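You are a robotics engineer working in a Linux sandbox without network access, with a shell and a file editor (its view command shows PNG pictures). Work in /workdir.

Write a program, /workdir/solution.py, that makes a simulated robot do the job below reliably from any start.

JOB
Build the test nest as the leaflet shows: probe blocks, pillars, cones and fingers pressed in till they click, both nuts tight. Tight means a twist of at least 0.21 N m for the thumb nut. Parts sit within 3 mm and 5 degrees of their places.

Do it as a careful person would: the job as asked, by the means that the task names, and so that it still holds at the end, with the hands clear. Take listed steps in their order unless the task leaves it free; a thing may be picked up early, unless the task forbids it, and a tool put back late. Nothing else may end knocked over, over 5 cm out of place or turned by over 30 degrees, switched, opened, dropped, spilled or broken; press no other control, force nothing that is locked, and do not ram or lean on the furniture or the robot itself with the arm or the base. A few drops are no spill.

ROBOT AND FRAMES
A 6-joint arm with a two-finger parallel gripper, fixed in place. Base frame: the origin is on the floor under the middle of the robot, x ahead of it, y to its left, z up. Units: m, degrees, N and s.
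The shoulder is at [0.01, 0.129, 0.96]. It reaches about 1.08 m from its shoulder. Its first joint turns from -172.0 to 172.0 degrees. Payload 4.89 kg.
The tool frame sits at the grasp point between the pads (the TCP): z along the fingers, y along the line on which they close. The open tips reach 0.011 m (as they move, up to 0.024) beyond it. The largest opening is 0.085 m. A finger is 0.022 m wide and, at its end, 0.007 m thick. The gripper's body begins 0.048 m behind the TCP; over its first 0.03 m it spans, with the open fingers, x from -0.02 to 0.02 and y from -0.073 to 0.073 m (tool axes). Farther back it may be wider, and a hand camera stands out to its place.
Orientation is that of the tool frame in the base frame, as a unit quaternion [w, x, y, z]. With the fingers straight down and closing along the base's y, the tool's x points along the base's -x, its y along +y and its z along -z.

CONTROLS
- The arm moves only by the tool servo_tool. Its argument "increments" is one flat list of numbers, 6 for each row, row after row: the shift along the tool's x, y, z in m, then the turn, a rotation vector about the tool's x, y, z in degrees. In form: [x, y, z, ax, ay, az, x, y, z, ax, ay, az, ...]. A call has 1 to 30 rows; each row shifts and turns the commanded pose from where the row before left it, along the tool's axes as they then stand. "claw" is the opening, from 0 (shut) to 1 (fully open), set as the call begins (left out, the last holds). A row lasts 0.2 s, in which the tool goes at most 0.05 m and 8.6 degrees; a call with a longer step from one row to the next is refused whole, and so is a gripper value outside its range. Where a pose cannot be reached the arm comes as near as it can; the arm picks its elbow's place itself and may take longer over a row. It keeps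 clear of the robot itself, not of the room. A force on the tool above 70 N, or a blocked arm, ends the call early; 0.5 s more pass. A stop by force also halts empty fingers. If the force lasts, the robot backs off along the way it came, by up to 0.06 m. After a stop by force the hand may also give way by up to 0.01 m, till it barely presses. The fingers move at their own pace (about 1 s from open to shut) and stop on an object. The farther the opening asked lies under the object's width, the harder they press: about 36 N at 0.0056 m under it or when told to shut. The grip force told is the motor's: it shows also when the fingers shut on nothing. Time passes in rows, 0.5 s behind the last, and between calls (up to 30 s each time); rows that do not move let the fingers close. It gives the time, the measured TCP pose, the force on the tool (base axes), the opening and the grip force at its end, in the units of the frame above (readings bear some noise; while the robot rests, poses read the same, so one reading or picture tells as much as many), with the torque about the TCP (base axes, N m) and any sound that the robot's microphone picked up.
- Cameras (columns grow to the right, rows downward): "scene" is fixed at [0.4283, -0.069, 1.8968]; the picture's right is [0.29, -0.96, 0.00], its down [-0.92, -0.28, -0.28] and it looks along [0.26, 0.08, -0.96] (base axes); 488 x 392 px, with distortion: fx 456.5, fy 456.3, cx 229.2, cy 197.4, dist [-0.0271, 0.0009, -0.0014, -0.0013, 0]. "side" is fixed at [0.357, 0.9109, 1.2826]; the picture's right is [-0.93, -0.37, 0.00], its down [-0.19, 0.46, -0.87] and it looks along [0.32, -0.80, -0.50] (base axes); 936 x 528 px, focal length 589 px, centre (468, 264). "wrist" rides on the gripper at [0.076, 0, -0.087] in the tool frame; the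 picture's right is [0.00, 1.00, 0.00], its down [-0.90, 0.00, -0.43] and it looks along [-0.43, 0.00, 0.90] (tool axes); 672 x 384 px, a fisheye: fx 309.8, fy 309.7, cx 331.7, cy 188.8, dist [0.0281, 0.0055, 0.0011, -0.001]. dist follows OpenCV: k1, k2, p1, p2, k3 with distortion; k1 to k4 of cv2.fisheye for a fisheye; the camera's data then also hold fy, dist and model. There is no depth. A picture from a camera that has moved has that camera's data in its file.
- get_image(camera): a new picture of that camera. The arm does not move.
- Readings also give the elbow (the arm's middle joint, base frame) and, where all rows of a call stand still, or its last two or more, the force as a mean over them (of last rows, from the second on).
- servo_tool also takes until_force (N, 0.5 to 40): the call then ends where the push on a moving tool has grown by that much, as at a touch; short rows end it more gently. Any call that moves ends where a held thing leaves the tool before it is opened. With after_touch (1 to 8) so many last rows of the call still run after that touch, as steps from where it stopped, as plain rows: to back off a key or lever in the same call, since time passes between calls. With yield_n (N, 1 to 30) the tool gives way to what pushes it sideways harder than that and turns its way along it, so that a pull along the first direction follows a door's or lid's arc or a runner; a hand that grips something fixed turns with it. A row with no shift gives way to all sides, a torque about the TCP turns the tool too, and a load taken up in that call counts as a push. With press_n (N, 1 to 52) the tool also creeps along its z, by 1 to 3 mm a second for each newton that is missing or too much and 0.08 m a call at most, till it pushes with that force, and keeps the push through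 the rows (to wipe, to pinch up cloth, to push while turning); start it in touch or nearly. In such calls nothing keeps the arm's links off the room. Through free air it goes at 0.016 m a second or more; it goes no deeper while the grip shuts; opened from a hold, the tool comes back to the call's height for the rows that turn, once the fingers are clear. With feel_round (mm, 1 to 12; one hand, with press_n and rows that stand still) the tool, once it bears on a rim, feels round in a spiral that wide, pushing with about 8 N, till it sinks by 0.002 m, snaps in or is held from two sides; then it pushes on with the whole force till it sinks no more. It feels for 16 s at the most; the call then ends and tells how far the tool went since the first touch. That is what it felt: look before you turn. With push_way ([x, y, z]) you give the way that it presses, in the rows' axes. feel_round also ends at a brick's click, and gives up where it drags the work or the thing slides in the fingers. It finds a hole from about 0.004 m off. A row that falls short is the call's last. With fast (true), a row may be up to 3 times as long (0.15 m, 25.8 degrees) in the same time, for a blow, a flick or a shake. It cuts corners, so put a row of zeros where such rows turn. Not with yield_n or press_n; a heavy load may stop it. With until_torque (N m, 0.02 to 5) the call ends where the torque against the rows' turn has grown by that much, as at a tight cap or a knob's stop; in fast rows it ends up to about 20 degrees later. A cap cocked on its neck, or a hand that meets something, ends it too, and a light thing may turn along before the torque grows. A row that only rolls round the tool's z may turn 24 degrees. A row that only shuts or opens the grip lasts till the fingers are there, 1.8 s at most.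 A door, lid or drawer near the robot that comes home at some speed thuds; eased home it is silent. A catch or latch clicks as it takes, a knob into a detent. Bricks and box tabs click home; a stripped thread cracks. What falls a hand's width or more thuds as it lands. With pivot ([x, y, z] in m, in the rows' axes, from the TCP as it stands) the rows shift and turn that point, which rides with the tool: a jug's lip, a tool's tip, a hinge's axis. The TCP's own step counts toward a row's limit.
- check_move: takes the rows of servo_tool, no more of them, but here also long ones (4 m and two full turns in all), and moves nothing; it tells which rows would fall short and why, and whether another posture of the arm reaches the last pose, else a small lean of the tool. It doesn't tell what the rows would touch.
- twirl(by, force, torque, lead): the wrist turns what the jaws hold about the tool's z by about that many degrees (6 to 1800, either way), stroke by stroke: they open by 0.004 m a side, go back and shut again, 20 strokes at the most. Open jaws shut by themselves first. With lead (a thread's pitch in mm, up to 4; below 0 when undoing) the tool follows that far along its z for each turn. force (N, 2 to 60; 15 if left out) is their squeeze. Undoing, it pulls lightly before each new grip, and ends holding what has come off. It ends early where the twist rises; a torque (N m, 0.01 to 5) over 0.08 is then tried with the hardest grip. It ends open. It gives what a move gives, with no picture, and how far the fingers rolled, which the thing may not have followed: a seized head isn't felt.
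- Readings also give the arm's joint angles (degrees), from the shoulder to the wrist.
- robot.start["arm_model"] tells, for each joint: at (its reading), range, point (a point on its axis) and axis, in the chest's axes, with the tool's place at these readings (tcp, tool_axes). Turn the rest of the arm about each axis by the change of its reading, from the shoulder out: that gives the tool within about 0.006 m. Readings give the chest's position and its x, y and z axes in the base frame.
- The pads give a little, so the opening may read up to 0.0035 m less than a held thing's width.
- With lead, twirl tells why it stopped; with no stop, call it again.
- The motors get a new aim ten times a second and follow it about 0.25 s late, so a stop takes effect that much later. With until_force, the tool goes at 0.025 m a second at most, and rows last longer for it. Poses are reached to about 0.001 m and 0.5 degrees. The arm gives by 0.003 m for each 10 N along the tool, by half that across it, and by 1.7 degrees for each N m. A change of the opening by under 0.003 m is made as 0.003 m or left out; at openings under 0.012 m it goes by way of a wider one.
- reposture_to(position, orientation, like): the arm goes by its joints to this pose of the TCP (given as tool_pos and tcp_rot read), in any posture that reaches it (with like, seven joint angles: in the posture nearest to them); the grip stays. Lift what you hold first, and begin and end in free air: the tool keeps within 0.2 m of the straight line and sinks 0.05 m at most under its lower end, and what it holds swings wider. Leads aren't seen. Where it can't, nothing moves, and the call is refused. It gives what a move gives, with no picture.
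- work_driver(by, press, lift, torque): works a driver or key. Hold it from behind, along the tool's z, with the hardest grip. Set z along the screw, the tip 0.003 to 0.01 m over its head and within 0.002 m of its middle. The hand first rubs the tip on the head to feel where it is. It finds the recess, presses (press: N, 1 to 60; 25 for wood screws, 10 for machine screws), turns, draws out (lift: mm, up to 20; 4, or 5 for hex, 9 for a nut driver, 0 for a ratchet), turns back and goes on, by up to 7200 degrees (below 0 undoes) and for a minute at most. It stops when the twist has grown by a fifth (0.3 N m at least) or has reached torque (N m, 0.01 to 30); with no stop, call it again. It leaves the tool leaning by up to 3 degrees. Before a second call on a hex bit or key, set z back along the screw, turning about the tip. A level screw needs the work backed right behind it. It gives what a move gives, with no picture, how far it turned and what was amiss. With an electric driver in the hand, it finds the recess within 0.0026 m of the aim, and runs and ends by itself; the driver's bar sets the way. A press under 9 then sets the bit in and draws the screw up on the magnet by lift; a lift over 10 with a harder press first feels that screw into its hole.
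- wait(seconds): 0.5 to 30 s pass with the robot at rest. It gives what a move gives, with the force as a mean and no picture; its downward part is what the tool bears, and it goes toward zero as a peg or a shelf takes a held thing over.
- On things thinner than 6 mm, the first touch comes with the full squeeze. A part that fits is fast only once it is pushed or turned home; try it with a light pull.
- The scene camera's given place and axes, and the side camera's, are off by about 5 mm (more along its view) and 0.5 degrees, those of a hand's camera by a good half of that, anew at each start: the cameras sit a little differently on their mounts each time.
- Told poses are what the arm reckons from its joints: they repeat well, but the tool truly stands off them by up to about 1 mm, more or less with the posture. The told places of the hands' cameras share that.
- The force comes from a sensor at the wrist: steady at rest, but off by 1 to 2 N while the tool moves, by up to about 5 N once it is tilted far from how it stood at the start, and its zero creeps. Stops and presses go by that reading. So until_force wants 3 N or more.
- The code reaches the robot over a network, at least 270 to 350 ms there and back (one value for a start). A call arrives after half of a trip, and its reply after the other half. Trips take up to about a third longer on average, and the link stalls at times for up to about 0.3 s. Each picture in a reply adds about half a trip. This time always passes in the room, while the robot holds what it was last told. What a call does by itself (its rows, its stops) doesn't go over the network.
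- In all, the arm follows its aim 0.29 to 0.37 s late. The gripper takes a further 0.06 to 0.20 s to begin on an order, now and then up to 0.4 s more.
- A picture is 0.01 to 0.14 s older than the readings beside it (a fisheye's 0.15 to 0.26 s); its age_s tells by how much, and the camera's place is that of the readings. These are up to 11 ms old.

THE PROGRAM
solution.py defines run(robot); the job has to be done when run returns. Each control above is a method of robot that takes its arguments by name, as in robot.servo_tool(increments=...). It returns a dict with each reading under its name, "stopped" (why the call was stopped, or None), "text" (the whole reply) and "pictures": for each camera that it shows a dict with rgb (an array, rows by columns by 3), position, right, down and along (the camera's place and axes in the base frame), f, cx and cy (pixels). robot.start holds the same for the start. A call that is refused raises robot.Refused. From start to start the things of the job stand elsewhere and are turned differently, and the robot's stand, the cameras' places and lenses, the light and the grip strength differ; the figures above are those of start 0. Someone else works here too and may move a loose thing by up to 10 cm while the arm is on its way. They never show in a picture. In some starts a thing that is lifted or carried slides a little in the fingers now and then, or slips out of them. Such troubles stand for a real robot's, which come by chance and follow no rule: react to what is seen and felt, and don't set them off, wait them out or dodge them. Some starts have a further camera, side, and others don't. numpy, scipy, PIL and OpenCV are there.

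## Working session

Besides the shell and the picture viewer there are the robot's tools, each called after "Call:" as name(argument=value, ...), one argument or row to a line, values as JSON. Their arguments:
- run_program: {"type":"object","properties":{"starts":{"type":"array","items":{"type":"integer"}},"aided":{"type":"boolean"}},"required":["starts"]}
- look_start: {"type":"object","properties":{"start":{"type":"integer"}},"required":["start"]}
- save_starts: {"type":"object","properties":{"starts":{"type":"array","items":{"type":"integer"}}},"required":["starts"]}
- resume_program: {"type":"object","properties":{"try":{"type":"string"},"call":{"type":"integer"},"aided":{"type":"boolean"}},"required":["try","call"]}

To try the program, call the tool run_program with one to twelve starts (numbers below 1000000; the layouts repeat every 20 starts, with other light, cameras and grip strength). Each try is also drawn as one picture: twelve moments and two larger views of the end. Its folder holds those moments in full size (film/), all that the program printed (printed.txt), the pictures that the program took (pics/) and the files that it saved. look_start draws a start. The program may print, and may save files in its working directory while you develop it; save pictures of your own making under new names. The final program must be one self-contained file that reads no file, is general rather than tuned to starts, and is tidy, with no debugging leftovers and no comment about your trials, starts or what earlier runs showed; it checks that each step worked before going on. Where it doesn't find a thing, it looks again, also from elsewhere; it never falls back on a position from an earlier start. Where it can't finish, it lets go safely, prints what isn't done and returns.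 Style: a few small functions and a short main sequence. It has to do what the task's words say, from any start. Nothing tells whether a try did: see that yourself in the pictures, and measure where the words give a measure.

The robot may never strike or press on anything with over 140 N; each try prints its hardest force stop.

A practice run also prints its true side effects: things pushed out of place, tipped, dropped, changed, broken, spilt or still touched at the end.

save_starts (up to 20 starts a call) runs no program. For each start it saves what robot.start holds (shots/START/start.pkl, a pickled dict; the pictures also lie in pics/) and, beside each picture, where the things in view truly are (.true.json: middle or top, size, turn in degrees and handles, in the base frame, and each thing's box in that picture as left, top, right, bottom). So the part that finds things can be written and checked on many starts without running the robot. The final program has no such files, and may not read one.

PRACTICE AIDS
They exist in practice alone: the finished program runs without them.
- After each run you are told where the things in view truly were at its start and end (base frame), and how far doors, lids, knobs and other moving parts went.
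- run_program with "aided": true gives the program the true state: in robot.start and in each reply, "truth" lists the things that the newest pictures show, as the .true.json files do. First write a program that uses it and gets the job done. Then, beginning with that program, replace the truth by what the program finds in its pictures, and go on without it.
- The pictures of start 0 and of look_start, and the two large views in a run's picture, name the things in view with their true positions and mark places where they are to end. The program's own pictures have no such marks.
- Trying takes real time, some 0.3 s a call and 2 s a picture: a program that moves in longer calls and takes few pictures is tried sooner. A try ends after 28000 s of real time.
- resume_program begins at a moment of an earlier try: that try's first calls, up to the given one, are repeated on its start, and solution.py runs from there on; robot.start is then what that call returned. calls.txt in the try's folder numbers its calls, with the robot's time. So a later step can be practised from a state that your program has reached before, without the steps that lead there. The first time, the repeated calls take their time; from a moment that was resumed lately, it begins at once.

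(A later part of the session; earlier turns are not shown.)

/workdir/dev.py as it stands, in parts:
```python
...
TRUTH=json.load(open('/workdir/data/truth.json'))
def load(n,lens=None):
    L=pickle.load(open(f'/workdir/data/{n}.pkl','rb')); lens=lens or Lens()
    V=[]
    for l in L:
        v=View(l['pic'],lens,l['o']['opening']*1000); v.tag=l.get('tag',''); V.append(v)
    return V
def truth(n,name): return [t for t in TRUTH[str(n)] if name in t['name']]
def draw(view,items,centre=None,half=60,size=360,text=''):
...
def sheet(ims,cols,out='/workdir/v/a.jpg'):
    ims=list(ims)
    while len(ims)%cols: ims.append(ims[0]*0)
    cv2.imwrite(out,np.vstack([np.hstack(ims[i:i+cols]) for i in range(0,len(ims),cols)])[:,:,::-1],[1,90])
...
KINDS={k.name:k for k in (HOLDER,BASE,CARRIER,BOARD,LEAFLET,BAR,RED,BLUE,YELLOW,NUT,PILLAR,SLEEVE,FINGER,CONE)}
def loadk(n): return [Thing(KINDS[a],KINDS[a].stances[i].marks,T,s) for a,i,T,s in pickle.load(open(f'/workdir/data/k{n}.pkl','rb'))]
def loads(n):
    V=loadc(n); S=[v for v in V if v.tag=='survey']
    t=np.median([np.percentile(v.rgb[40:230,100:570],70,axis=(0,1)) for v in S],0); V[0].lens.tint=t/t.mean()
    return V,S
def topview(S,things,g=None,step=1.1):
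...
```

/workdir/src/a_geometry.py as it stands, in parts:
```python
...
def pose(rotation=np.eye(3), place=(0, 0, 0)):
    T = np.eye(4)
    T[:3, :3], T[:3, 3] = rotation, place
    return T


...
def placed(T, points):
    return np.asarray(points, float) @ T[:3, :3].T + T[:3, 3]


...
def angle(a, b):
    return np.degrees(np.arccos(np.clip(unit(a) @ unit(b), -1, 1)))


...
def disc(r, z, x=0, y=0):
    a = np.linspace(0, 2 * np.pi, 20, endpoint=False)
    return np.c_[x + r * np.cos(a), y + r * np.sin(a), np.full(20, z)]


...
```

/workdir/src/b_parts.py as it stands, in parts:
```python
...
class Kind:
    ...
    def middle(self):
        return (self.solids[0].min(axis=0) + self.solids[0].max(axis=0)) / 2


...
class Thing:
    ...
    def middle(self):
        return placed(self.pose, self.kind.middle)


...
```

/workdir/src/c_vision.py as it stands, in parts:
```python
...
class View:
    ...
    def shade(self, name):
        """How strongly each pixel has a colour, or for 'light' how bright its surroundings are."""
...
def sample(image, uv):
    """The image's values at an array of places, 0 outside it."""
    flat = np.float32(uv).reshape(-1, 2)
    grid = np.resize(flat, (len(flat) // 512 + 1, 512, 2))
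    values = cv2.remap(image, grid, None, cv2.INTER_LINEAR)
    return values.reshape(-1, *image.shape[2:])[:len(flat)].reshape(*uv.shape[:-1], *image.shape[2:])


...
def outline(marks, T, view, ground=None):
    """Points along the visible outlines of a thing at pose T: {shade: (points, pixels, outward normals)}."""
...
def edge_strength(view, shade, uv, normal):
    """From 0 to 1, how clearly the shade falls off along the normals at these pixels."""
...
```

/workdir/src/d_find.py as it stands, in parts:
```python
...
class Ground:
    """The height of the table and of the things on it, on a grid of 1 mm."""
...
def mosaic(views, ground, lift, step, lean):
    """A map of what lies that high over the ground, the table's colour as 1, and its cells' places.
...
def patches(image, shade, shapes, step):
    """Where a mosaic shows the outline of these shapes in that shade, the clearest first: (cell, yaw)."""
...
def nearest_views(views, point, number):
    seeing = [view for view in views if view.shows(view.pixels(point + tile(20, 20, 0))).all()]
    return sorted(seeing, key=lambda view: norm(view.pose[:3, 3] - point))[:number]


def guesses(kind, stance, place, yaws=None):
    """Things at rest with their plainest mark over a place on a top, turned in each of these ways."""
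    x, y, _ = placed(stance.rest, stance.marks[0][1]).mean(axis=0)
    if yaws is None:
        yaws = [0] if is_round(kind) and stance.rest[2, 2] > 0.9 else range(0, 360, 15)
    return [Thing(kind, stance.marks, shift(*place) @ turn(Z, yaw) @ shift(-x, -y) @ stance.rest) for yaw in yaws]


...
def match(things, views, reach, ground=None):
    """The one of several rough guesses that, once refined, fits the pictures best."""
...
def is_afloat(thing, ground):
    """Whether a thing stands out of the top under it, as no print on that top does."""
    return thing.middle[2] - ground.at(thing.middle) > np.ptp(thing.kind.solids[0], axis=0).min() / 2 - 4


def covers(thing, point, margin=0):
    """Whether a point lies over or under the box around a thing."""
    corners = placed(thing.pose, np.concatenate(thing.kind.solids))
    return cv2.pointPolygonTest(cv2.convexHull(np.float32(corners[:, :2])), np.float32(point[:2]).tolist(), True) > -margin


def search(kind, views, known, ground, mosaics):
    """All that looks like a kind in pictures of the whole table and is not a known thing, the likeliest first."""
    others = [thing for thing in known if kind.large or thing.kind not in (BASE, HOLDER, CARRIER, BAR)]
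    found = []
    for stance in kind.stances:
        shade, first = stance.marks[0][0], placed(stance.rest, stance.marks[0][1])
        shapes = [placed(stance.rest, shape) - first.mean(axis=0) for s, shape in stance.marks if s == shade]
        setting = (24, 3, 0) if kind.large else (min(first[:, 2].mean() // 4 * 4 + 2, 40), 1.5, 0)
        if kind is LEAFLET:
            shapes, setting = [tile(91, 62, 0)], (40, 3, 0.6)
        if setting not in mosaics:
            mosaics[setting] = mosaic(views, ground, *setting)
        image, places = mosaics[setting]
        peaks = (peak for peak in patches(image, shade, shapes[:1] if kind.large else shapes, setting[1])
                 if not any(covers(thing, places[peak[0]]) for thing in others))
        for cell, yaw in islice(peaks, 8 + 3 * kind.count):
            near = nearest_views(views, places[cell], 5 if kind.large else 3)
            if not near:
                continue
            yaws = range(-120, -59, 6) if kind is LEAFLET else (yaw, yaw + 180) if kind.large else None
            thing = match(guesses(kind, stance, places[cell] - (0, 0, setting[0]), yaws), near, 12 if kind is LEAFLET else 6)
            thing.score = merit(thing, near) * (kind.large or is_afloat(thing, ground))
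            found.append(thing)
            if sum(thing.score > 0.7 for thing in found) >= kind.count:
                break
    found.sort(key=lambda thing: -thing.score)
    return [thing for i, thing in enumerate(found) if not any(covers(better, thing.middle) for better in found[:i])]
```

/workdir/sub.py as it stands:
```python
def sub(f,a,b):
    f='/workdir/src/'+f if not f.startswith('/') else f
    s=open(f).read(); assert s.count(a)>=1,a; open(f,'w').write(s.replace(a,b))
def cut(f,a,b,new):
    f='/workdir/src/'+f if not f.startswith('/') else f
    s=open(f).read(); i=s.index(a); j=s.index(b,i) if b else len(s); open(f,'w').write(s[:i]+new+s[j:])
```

View /workdir/v/a.jpg

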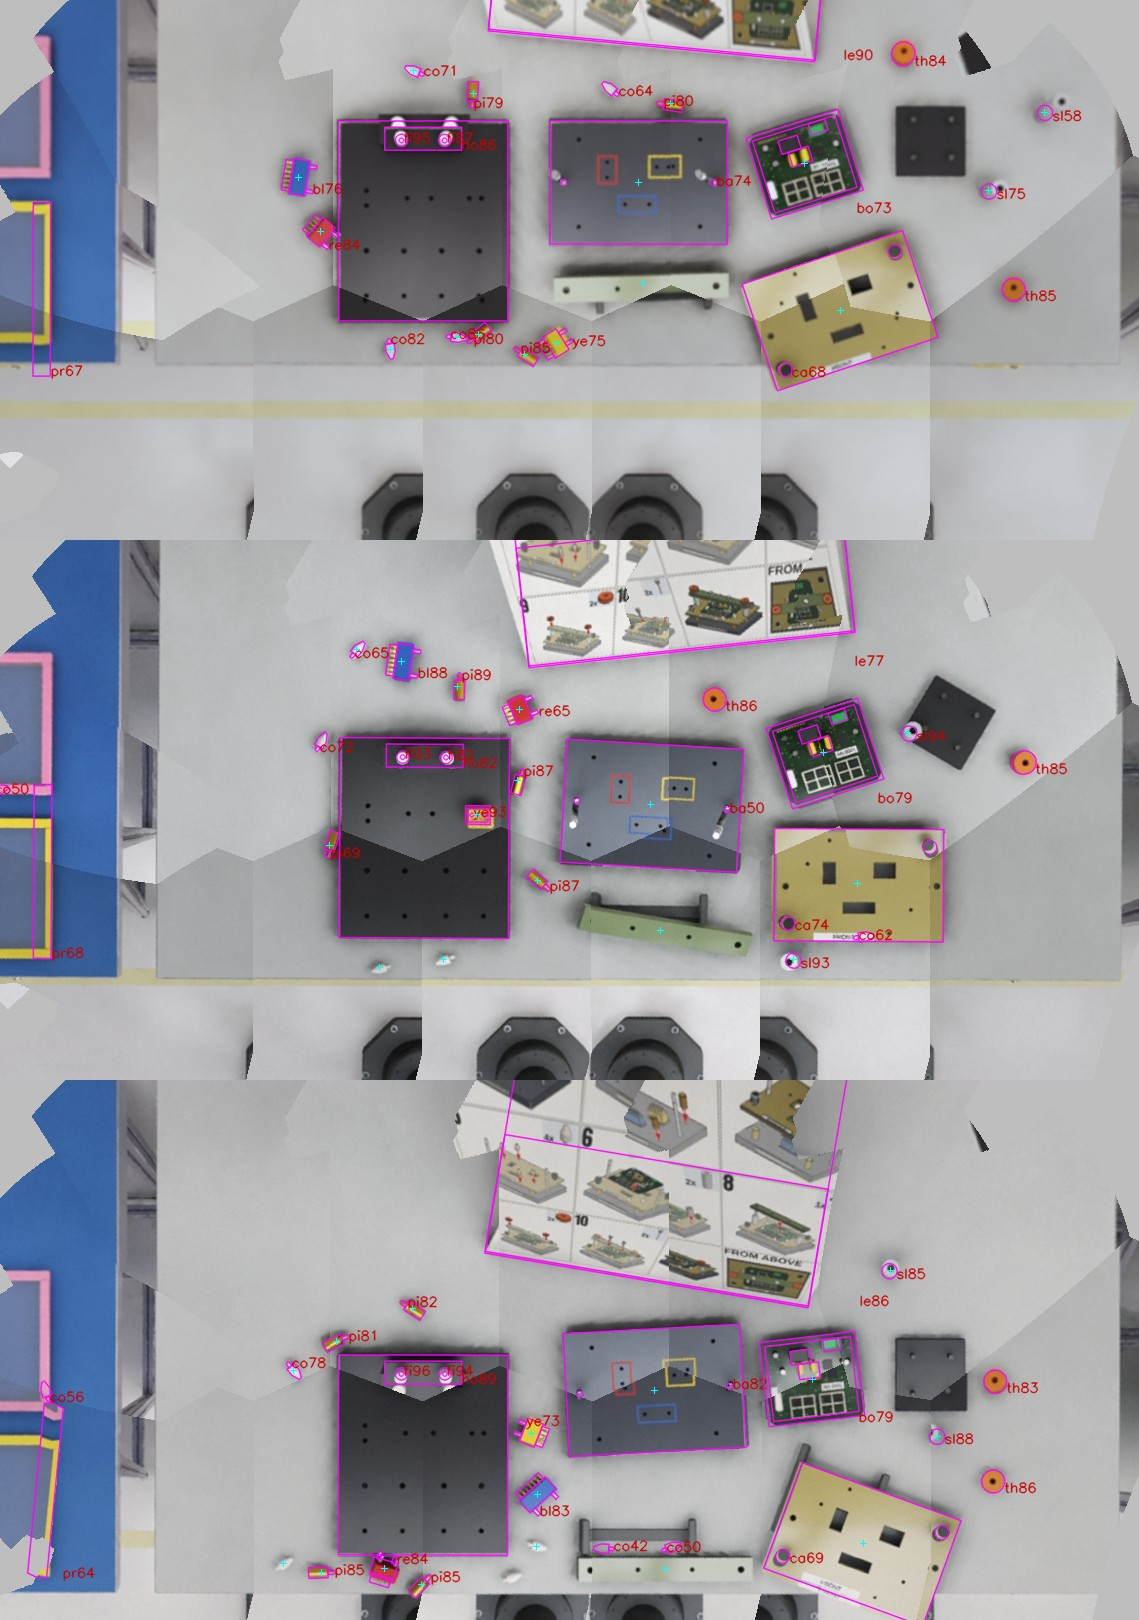

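```bash
cd /workdir; python - <<'EOF'
exec(open('/workdir/sub.py').read())
sub('d_find.py',"""        peaks = (peak for peak in patches(image, shade, shapes[:1] if kind.large else shapes, setting[1])
                 if not any(covers(thing, places[peak[0]]) for thing in others))""","""        neutral = cv2.blur(np.float32(np.ptp(image, axis=2) < 0.15), (int(240 / setting[1]),) * 2)
        peaks = (peak for peak in patches(image, shade, shapes[:1] if kind.large else shapes, setting[1])
                 if neutral[peak[0]] > 0.45 - 0.25 * (kind is CARRIER) and not any(covers(thing, places[peak[0]]) for thing in others))""")
EOF
cat > t12.py <<'EOF'
exec(open('dev.py').read())
kind=KINDS[sys.argv[1]]; out={}
for n in map(int,sys.argv[3:]):
    V,S=loads(n); K=[t for t in loadk(n+100) if t.kind is not kind and t.score>.5 and (t.kind is not BAR or n not in (11,13,19))]
    if kind.large: K=[t for t in K if t.kind.large]
    g=Ground([] if kind.large else [t for t in K if t.kind.large and t.kind is not LEAFLET])
    f=search(kind,S,K,g,{}); out[n]=[(t.pose,[s.marks is t.marks for s in kind.stances].index(True),t.score) for t in f]
    print(n,[(round(100*t.score),int(min(norm(t.middle[:2]-1000*np.array(x['centre'][:2])) for x in truth(n,kind.name)))) for t in f[:7]],flush=True)
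pickle.dump(out,open('data/c%s.pkl'%sys.argv[2],'wb'))
EOF
export OMP_NUM_THREADS=1 OPENBLAS_NUM_THREADS=1; python t12.py 'press bar' x 11 13 19 18; (python t12.py cone a 0 1 2 3 4 5 6 7 8 9 > o1.txt 2>&1 &  python t12.py cone b 10 11 12 13 14 15 16 17 18 19 > o2.txt 2>&1; wait); cat o1.txt o2.txt
cat > t13.py <<'EOF'
exec(open('dev.py').read())
C={**pickle.load(open('data/ca.pkl','rb')),**pickle.load(open('data/cb.pkl','rb'))}
ims=[]
for n in range(20):
    V,S=loads(n)
    for i in range(7):
        if i<len(C[n]):
            T,st,s=C[n][i]; c=placed(T,CONE.middle); ims.append(draw(nearest_views(S,c,1)[0],[],c,22,110,'%d:%d %.0f'%(n,i,100*s)))
        else: ims.append(np.zeros((110,110,3),np.uint8))
sheet(ims,14)
EOF
python t13.py
```

```text
11 [(67, 1), (42, 661), (29, 815), (28, 425), (27, 684), (26, 731)]
13 [(49, 1), (37, 693), (28, 817), (25, 767), (20, 596), (19, 418), (17, 209)]
19 [(76, 1), (37, 714), (30, 751), (28, 862), (25, 774)]
18 [(61, 1), (43, 7), (40, 769), (37, 9), (20, 810), (18, 230), (15, 253)]
0 [(73, 5), (71, 5), (63, 4), (62, 279), (56, 413), (40, 467), (38, 460)]
1 [(82, 3), (74, 139), (54, 720), (54, 5), (52, 3), (39, 775), (36, 186)]
2 [(81, 3), (72, 2), (69, 38), (57, 3), (53, 196), (51, 167), (51, 127)]
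3 [(76, 132), (71, 2), (71, 3), (63, 3), (55, 268), (39, 240), (36, 210)]
4 [(72, 1), (68, 68), (62, 43), (53, 194), (53, 6), (44, 257), (44, 4)]
5 [(86, 2), (85, 3), (70, 3), (67, 357), (56, 249), (50, 576), (48, 351)]
6 [(85, 2), (67, 3), (64, 455), (47, 3), (37, 637), (35, 582), (35, 271)]
7 [(79, 2), (78, 246), (77, 3), (63, 199), (62, 1), (55, 149), (51, 407)]
8 [(75, 3), (73, 247), (71, 2), (58, 3), (47, 359), (45, 395), (39, 234)]
9 [(75, 3), (71, 94), (55, 1), (54, 210), (48, 458), (46, 418), (42, 4)]
10 [(65, 269), (62, 3), (56, 1), (50, 535), (38, 456), (38, 47), (35, 58)]
11 [(73, 4), (67, 258), (65, 3), (58, 2), (50, 531), (36, 25), (34, 82)]
12 [(75, 2), (69, 2), (67, 106), (57, 397), (53, 1), (42, 456), (38, 299)]
13 [(73, 132), (63, 4), (47, 3), (44, 183), (43, 2), (43, 555), (41, 677)]
14 [(74, 4), (73, 3), (65, 0), (59, 221), (57, 428), (42, 367), (41, 403)]
15 [(66, 2), (65, 4), (62, 541), (61, 76), (46, 594), (44, 1), (36, 583)]
16 [(79, 176), (75, 3), (70, 2), (69, 1), (60, 120), (45, 329), (42, 380)]
17 [(73, 266), (66, 2), (62, 2), (60, 2), (50, 629), (48, 280), (46, 225)]
18 [(81, 2), (80, 103), (74, 4), (65, 3), (53, 81), (52, 103), (50, 114)]
19 [(61, 1), (60, 88), (57, 142), (56, 176), (53, 139), (48, 1), (44, 50)]Traceback (most recent call last):
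  File "/workdir/t13.py", line 8, in <module>
    T,st,s=C[n][i]; c=placed(T,CONE.middle); ims.append(draw(nearest_views(S,c,1)[0],[],c,22,110,'%d:%d %.0f'%(n,i,100*s)))
                                                             ~~~~~~~~~~~~~~~~~~~~^^^
IndexError: list index out of range
```

View /workdir/v/a.jpg

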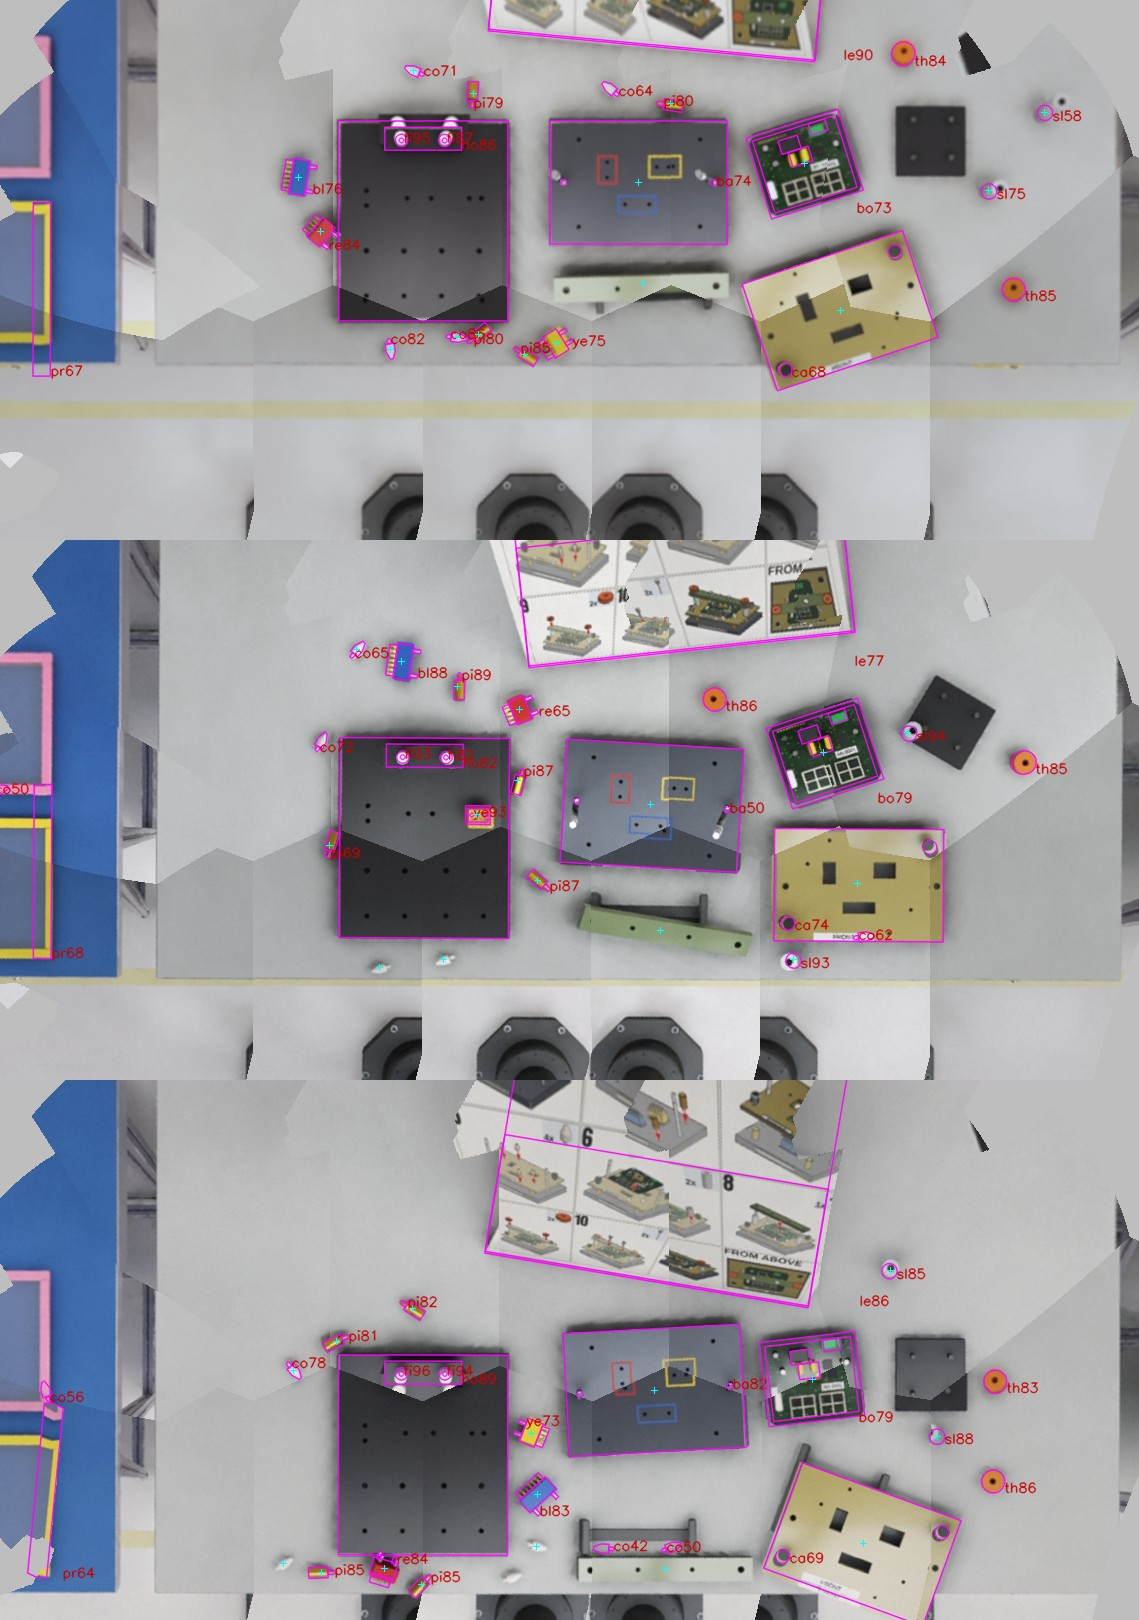

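```bash
cd /workdir; sed -i 's/nearest_views(S,c,1)\[0\]/(nearest_views(S,c,1)+S)[0]/' t13.py; python t13.py
```

```text
(no output)
```

View /workdir/v/a.jpg

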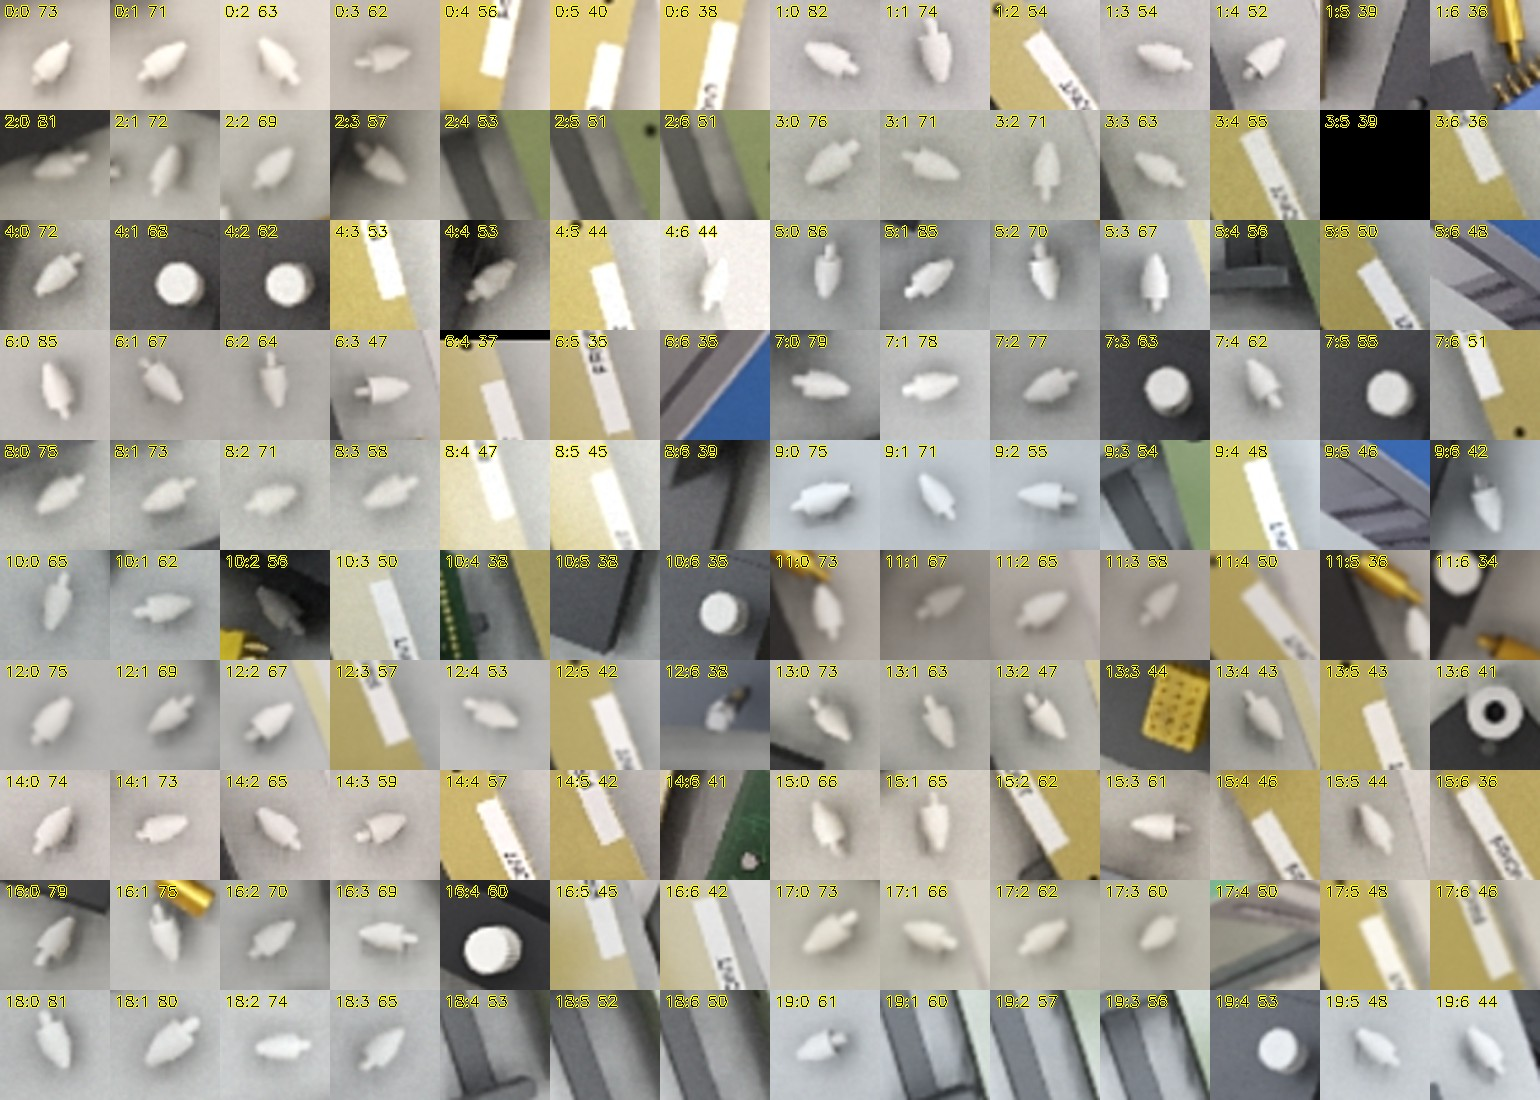

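```bash
cd /workdir; cat > t14.py <<'EOF'
exec(open('dev.py').read())
C={**pickle.load(open('data/ca.pkl','rb')),**pickle.load(open('data/cb.pkl','rb'))}
TR={1:(0,1,3,4),4:(0,4,6),7:(0,1,2,4),9:(0,1,2,6),10:(0,1,2),12:(0,1,2,4),13:(0,1,2,4),15:(0,1,3,5),19:(0,5,6)}
D=disc(1,0)[:,:2]
def feats(T,marks,near,g):
    ms=[];ws=[];inn=[]
    for v in near:
        o=outline(marks,T,v,g)
        if 'white' not in o: continue
        P,uv,n=o['white']; e=edge_strength(v,'white',uv,n)
        w=np.maximum(n@D.T,0)**4; ms.append(e.mean()); ws.append(((e@w+.05)/(w.sum(0)+.1)).min())
        im=v.shade('white'); L=sample(v.shade('light'),uv)
        c=(sample(im,uv-2*n)-sample(im,uv+2.5*n))/L
        inn.append([np.percentile(c,10),np.median(c),np.percentile(c,90)])
    return (np.mean(ms),np.mean(ws),*np.mean(inn,0)) if ms else (0,)*5
pts=[]
for n in range(20):
    V,S=loads(n); K=loadk(n+100); g=Ground([t for t in K if t.kind.large and t.kind not in(LEAFLET,BAR)])
    for i,(T,st,s) in enumerate(C[n][:7]):
        near=nearest_views(S,placed(T,CONE.middle),3)
        pts.append((i in TR.get(n,(0,1,2,3)),n,i,*feats(T,CONE.stances[st].marks,near,g)))
P=np.array(pts); t=P[:,0]>0
for k in range(3,8): print(k,'true',np.percentile(P[t,k],[0,5,20,50,80,100]),'false',np.percentile(P[~t,k],[0,20,50,80,95,100]))
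print(P[t][np.argsort(P[t,4])[:10]]); print(P[~t][np.argsort(-P[~t,4])[:14]])
EOF
python t14.py
```

```text
3 true [0.39 0.49 0.63 0.73 0.8  0.91] false [0.   0.42 0.52 0.58 0.65 0.73]
4 true [0.01 0.03 0.19 0.36 0.47 0.73] false [0.   0.02 0.05 0.15 0.26 0.37]
5 true [-0.3  -0.09  0.01  0.16  0.26  0.51] false [-0.74 -0.05  0.02  0.13  0.24  0.3 ]
6 true [0.18 0.3  0.35 0.41 0.54 1.05] false [0.   0.25 0.44 0.57 1.12 1.38]
7 true [0.42 0.51 0.57 0.69 0.91 2.22] false [0.   0.67 0.78 1.23 2.04 2.13]
[[ 1.   19.    6.    0.46  0.01 -0.05  0.42  1.45]
 [ 1.    1.    4.    0.56  0.02 -0.3   0.35  0.61]
 [ 1.   15.    5.    0.49  0.02 -0.09  0.29  1.04]
 [ 1.   19.    5.    0.52  0.02 -0.06  0.28  0.66]
 [ 1.    6.    3.    0.51  0.03 -0.12  0.38  0.79]
 [ 1.   13.    4.    0.47  0.03 -0.09  0.25  0.74]
 [ 1.   15.    3.    0.66  0.04  0.01  0.67  0.98]
 [ 1.   13.    2.    0.5   0.05 -0.06  0.36  0.78]
 [ 1.    1.    3.    0.39  0.05  0.03  0.18  0.45]
 [ 1.    9.    2.    0.6   0.1  -0.06  0.36  0.51]]
[[ 0.   16.    4.    0.64  0.37  0.11  1.14  2.05]
 [ 0.    4.    1.    0.73  0.34  0.22  1.38  1.96]
 [ 0.    7.    3.    0.67  0.31  0.3   1.19  2.13]
 [ 0.    7.    5.    0.59  0.27  0.18  0.96  2.05]
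 [ 0.    3.    4.    0.57  0.2   0.14  0.56  0.71]
 [ 0.    8.    6.    0.52  0.18  0.28  0.54  1.15]
 [ 0.   10.    6.    0.43  0.17  0.27  0.49  0.78]
 [ 0.   12.    6.    0.33  0.17  0.15  0.26  0.52]
 [ 0.    4.    2.    0.65  0.16  0.08  1.24  2.11]
 [ 0.    0.    4.    0.59  0.16  0.2   0.53  0.78]
 [ 0.   11.    4.    0.53  0.15  0.2   0.4   0.67]
 [ 0.   14.    4.    0.6   0.15  0.13  0.57  0.7 ]
 [ 0.   15.    2.    0.67  0.15  0.24  0.72  1.73]
 [ 0.    9.    4.    0.51  0.15  0.11  0.44  0.59]]
```

```bash
cd /workdir; export OMP_NUM_THREADS=1; python - <<'EOF'
exec(open('dev.py').read())
ims=[]
for n in (4,10,17,7):
    im=topview(loads(n)[1],loadk(n+100),step=1.3)
    for t in TRUTH[str(n)]:
        c=1000*np.array(t['centre']); cv2.drawMarker(im,(int((760-c[1])/1.3),int((1120-c[0])/1.3)),(0,255,255),0,7,1)
    ims.append(im[110:600,:760] if n!=7 else im[110:600,370:1130])
print(truth(17,'pillar'))
sheet(ims,2)
EOF
```

```text
[{'name': 'support pillar', 'centre': [0.745, 0.179, 0.747], 'size': [0.014, 0.014, 0.034], 'yaw': -118.0, 'tilt': 90, 'foot_top_z': [0.74, 0.754]}, {'name': 'support pillar', 'centre': [0.587, 0.17, 0.747], 'size': [0.014, 0.014, 0.034], 'yaw': -94.0, 'tilt': 90, 'foot_top_z': [0.739, 0.755]}, {'name': 'support pillar', 'centre': [0.901, 0.229, 0.747], 'size': [0.014, 0.014, 0.034], 'yaw': -139.0, 'tilt': 90, 'foot_top_z': [0.74, 0.754]}, {'name': 'support pillar', 'centre': [0.655, 0.189, 0.747], 'size': [0.014, 0.014, 0.034], 'yaw': 176.0, 'tilt': 90, 'foot_top_z': [0.74, 0.754]}]
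```

View /workdir/v/a.jpg

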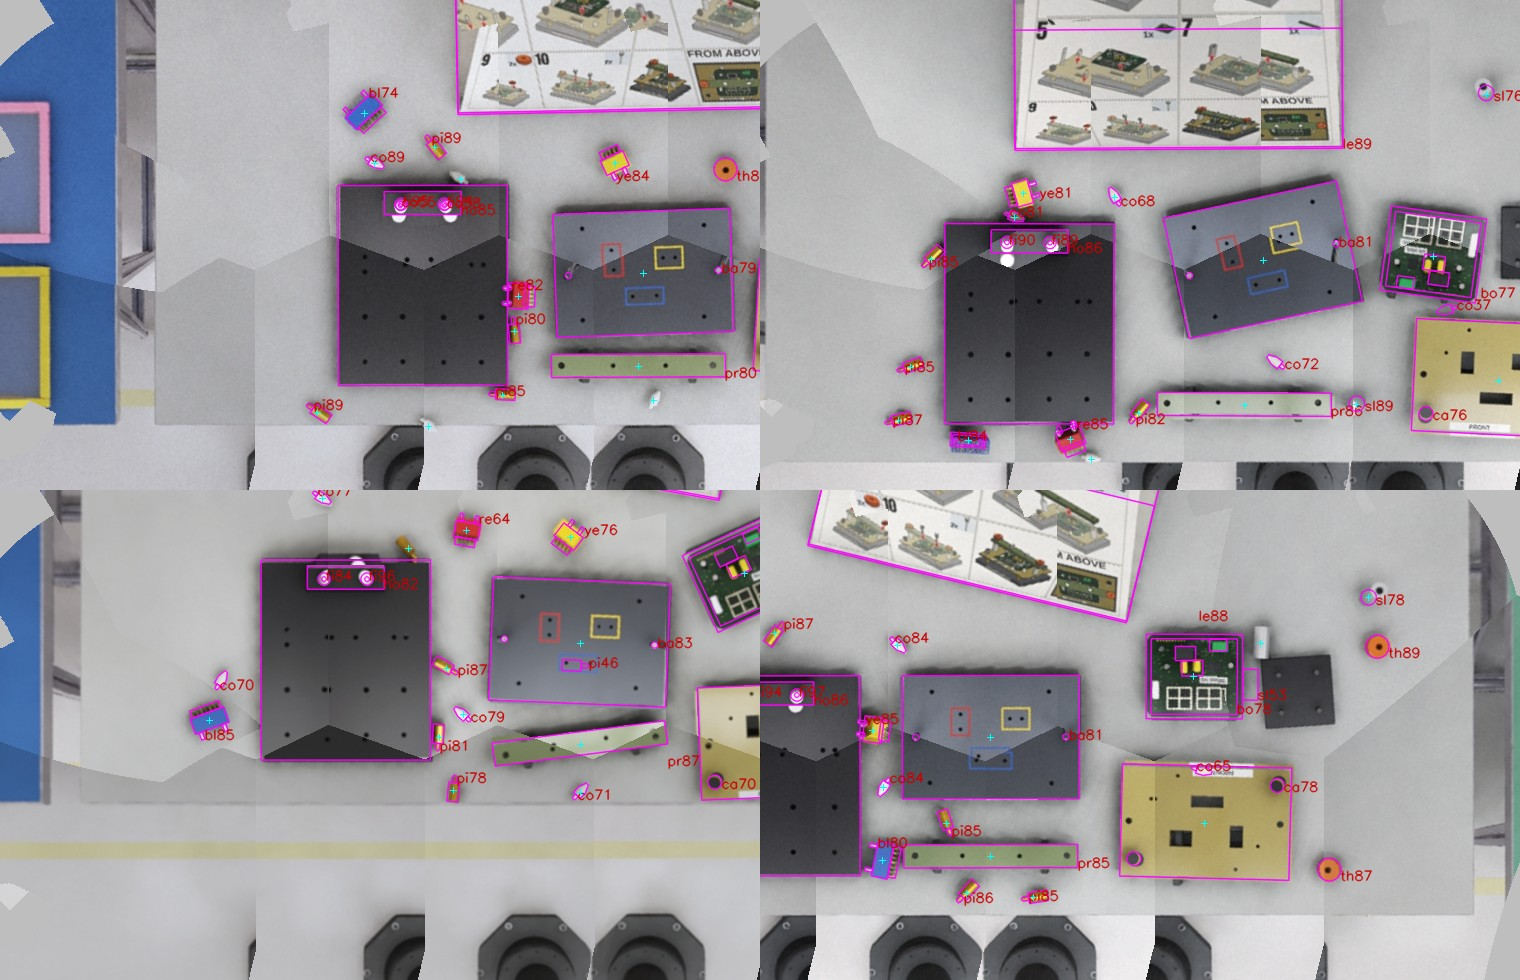

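```bash
cd /workdir; cat > t15.py <<'EOF'
exec(open('dev.py').read())
ims=[]
def dbg(n,kind,idx):
    V,S=loads(n); K=[t for t in loadk(n+100) if t.kind.large and t.kind is not LEAFLET and (t.kind is not BAR or n not in (11,13,19))]; g=Ground(K)
    c=1000*np.array(truth(n,kind.name)[idx]['centre']); stance=kind.stances[kind is SLEEVE]
    shade, first = stance.marks[0][0], placed(stance.rest, stance.marks[0][1])
    shapes = [placed(stance.rest, shape) - first.mean(axis=0) for s, shape in stance.marks if s == shade]
    setting=(min(first[:, 2].mean() // 4 * 4 + 2, 40), 1.5, 0); image,places=mosaic(S,g,*setting)
    pk=[p for p in patches(image,shade,shapes,1.5)]
    r=[(i,round(norm(places[p[0]][:2]-c[:2]))) for i,p in enumerate(pk) if norm(places[p[0]][:2]-c[:2])<14]
    print(n,kind.name,c,'rank',r,'of',len(pk))
    place=places[pk[r[0][0]][0]] if r else c
    near=nearest_views(S,place,3); t=match(guesses(kind,stance,place*(1,1,0)+Z*g.at(place)),near,6)
    print('   ',len(near),t.score,t.middle-c,angle(t.pose[:3,2],Z),is_afloat(t,g))
    for v in (near*3)[:3]: ims.append(draw(v,[(t.marks,t.pose)],c,25,200))
for a in [(17,PILLAR,0),(7,SLEEVE,1),(4,CONE,0),(4,CONE,1),(4,CONE,2),(10,CONE,0),(10,CONE,1),(10,CONE,2),(19,CONE,0),(19,CONE,1),(19,CONE,2),(15,CONE,0),(13,CONE,1),(13,CONE,2)]: dbg(*a)
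sheet(ims,6)
EOF
python t15.py
```

```text
17 pillar [745. 179. 747.] rank [(0, 5)] of 76
    3 0.7278824 [ 1.52  4.15 -0.62] 92.87624484101006 True
7 sleeve [ 778. -372.  749.] rank [(0, 2)] of 419
    3 0.6952887 [ 0.05 -0.97 -4.5 ] 93.43507159183265 False
4 cone [765. 273. 746.] rank [(2, 3)] of 684
    3 0.72443753 [-0.99 -1.02  0.79] 93.71150366672073 True
4 cone [423. 203. 746.] rank [(14, 5)] of 684
    3 0.4354685 [-2.28 -3.75  0.09] 90.28863380665115 True
4 cone [456. -90. 746.] rank [(4, 4)] of 684
    3 0.42018303 [ 2.41 -1.81  0.92] 89.8613929954999 True
10 cone [380. 329. 746.] rank [(37, 4)] of 634
    2 0.3426488 [-0.27 -0.4   3.49] 88.88466913219928 True
10 cone [694. 429. 746.] rank [(1, 3)] of 634
    3 0.55917555 [-0.08 -1.85 -1.66] 87.75612187836782 True
10 cone [720. 299. 746.] rank [(7, 5)] of 634
    3 0.6208958 [3.17 0.34 0.82] 92.7621499443177 True
19 cone [413. 391. 746.] rank [(5, 4)] of 594
    2 0.4788842 [-0.9  -1.18 -1.23] 88.55900303199873 True
19 cone [664. 378. 746.] rank [(4, 5)] of 594
    3 0.6129201 [1.71 0.9  0.64] 92.8930714409511 True
19 cone [436.  62. 746.] rank [(18, 3)] of 594
    3 0.36405417 [-2.55 -2.24 -1.96] 89.45890003555472 True
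15 cone [469. 500. 746.] rank [(6, 6)] of 649
    2 0.65122706 [ 0.88  4.61 -0.88] 90.53721701907578 True
13 cone [486. 267. 746.] rank [(9, 3)] of 597
    3 0.43376425 [-2.42 -1.48  0.79] 88.56775711389149 True
13 cone [497. 184. 746.] rank [(6, 6)] of 597
    3 0.4685108 [-2.19 -2.58  1.88] 88.83451707196932 True
```

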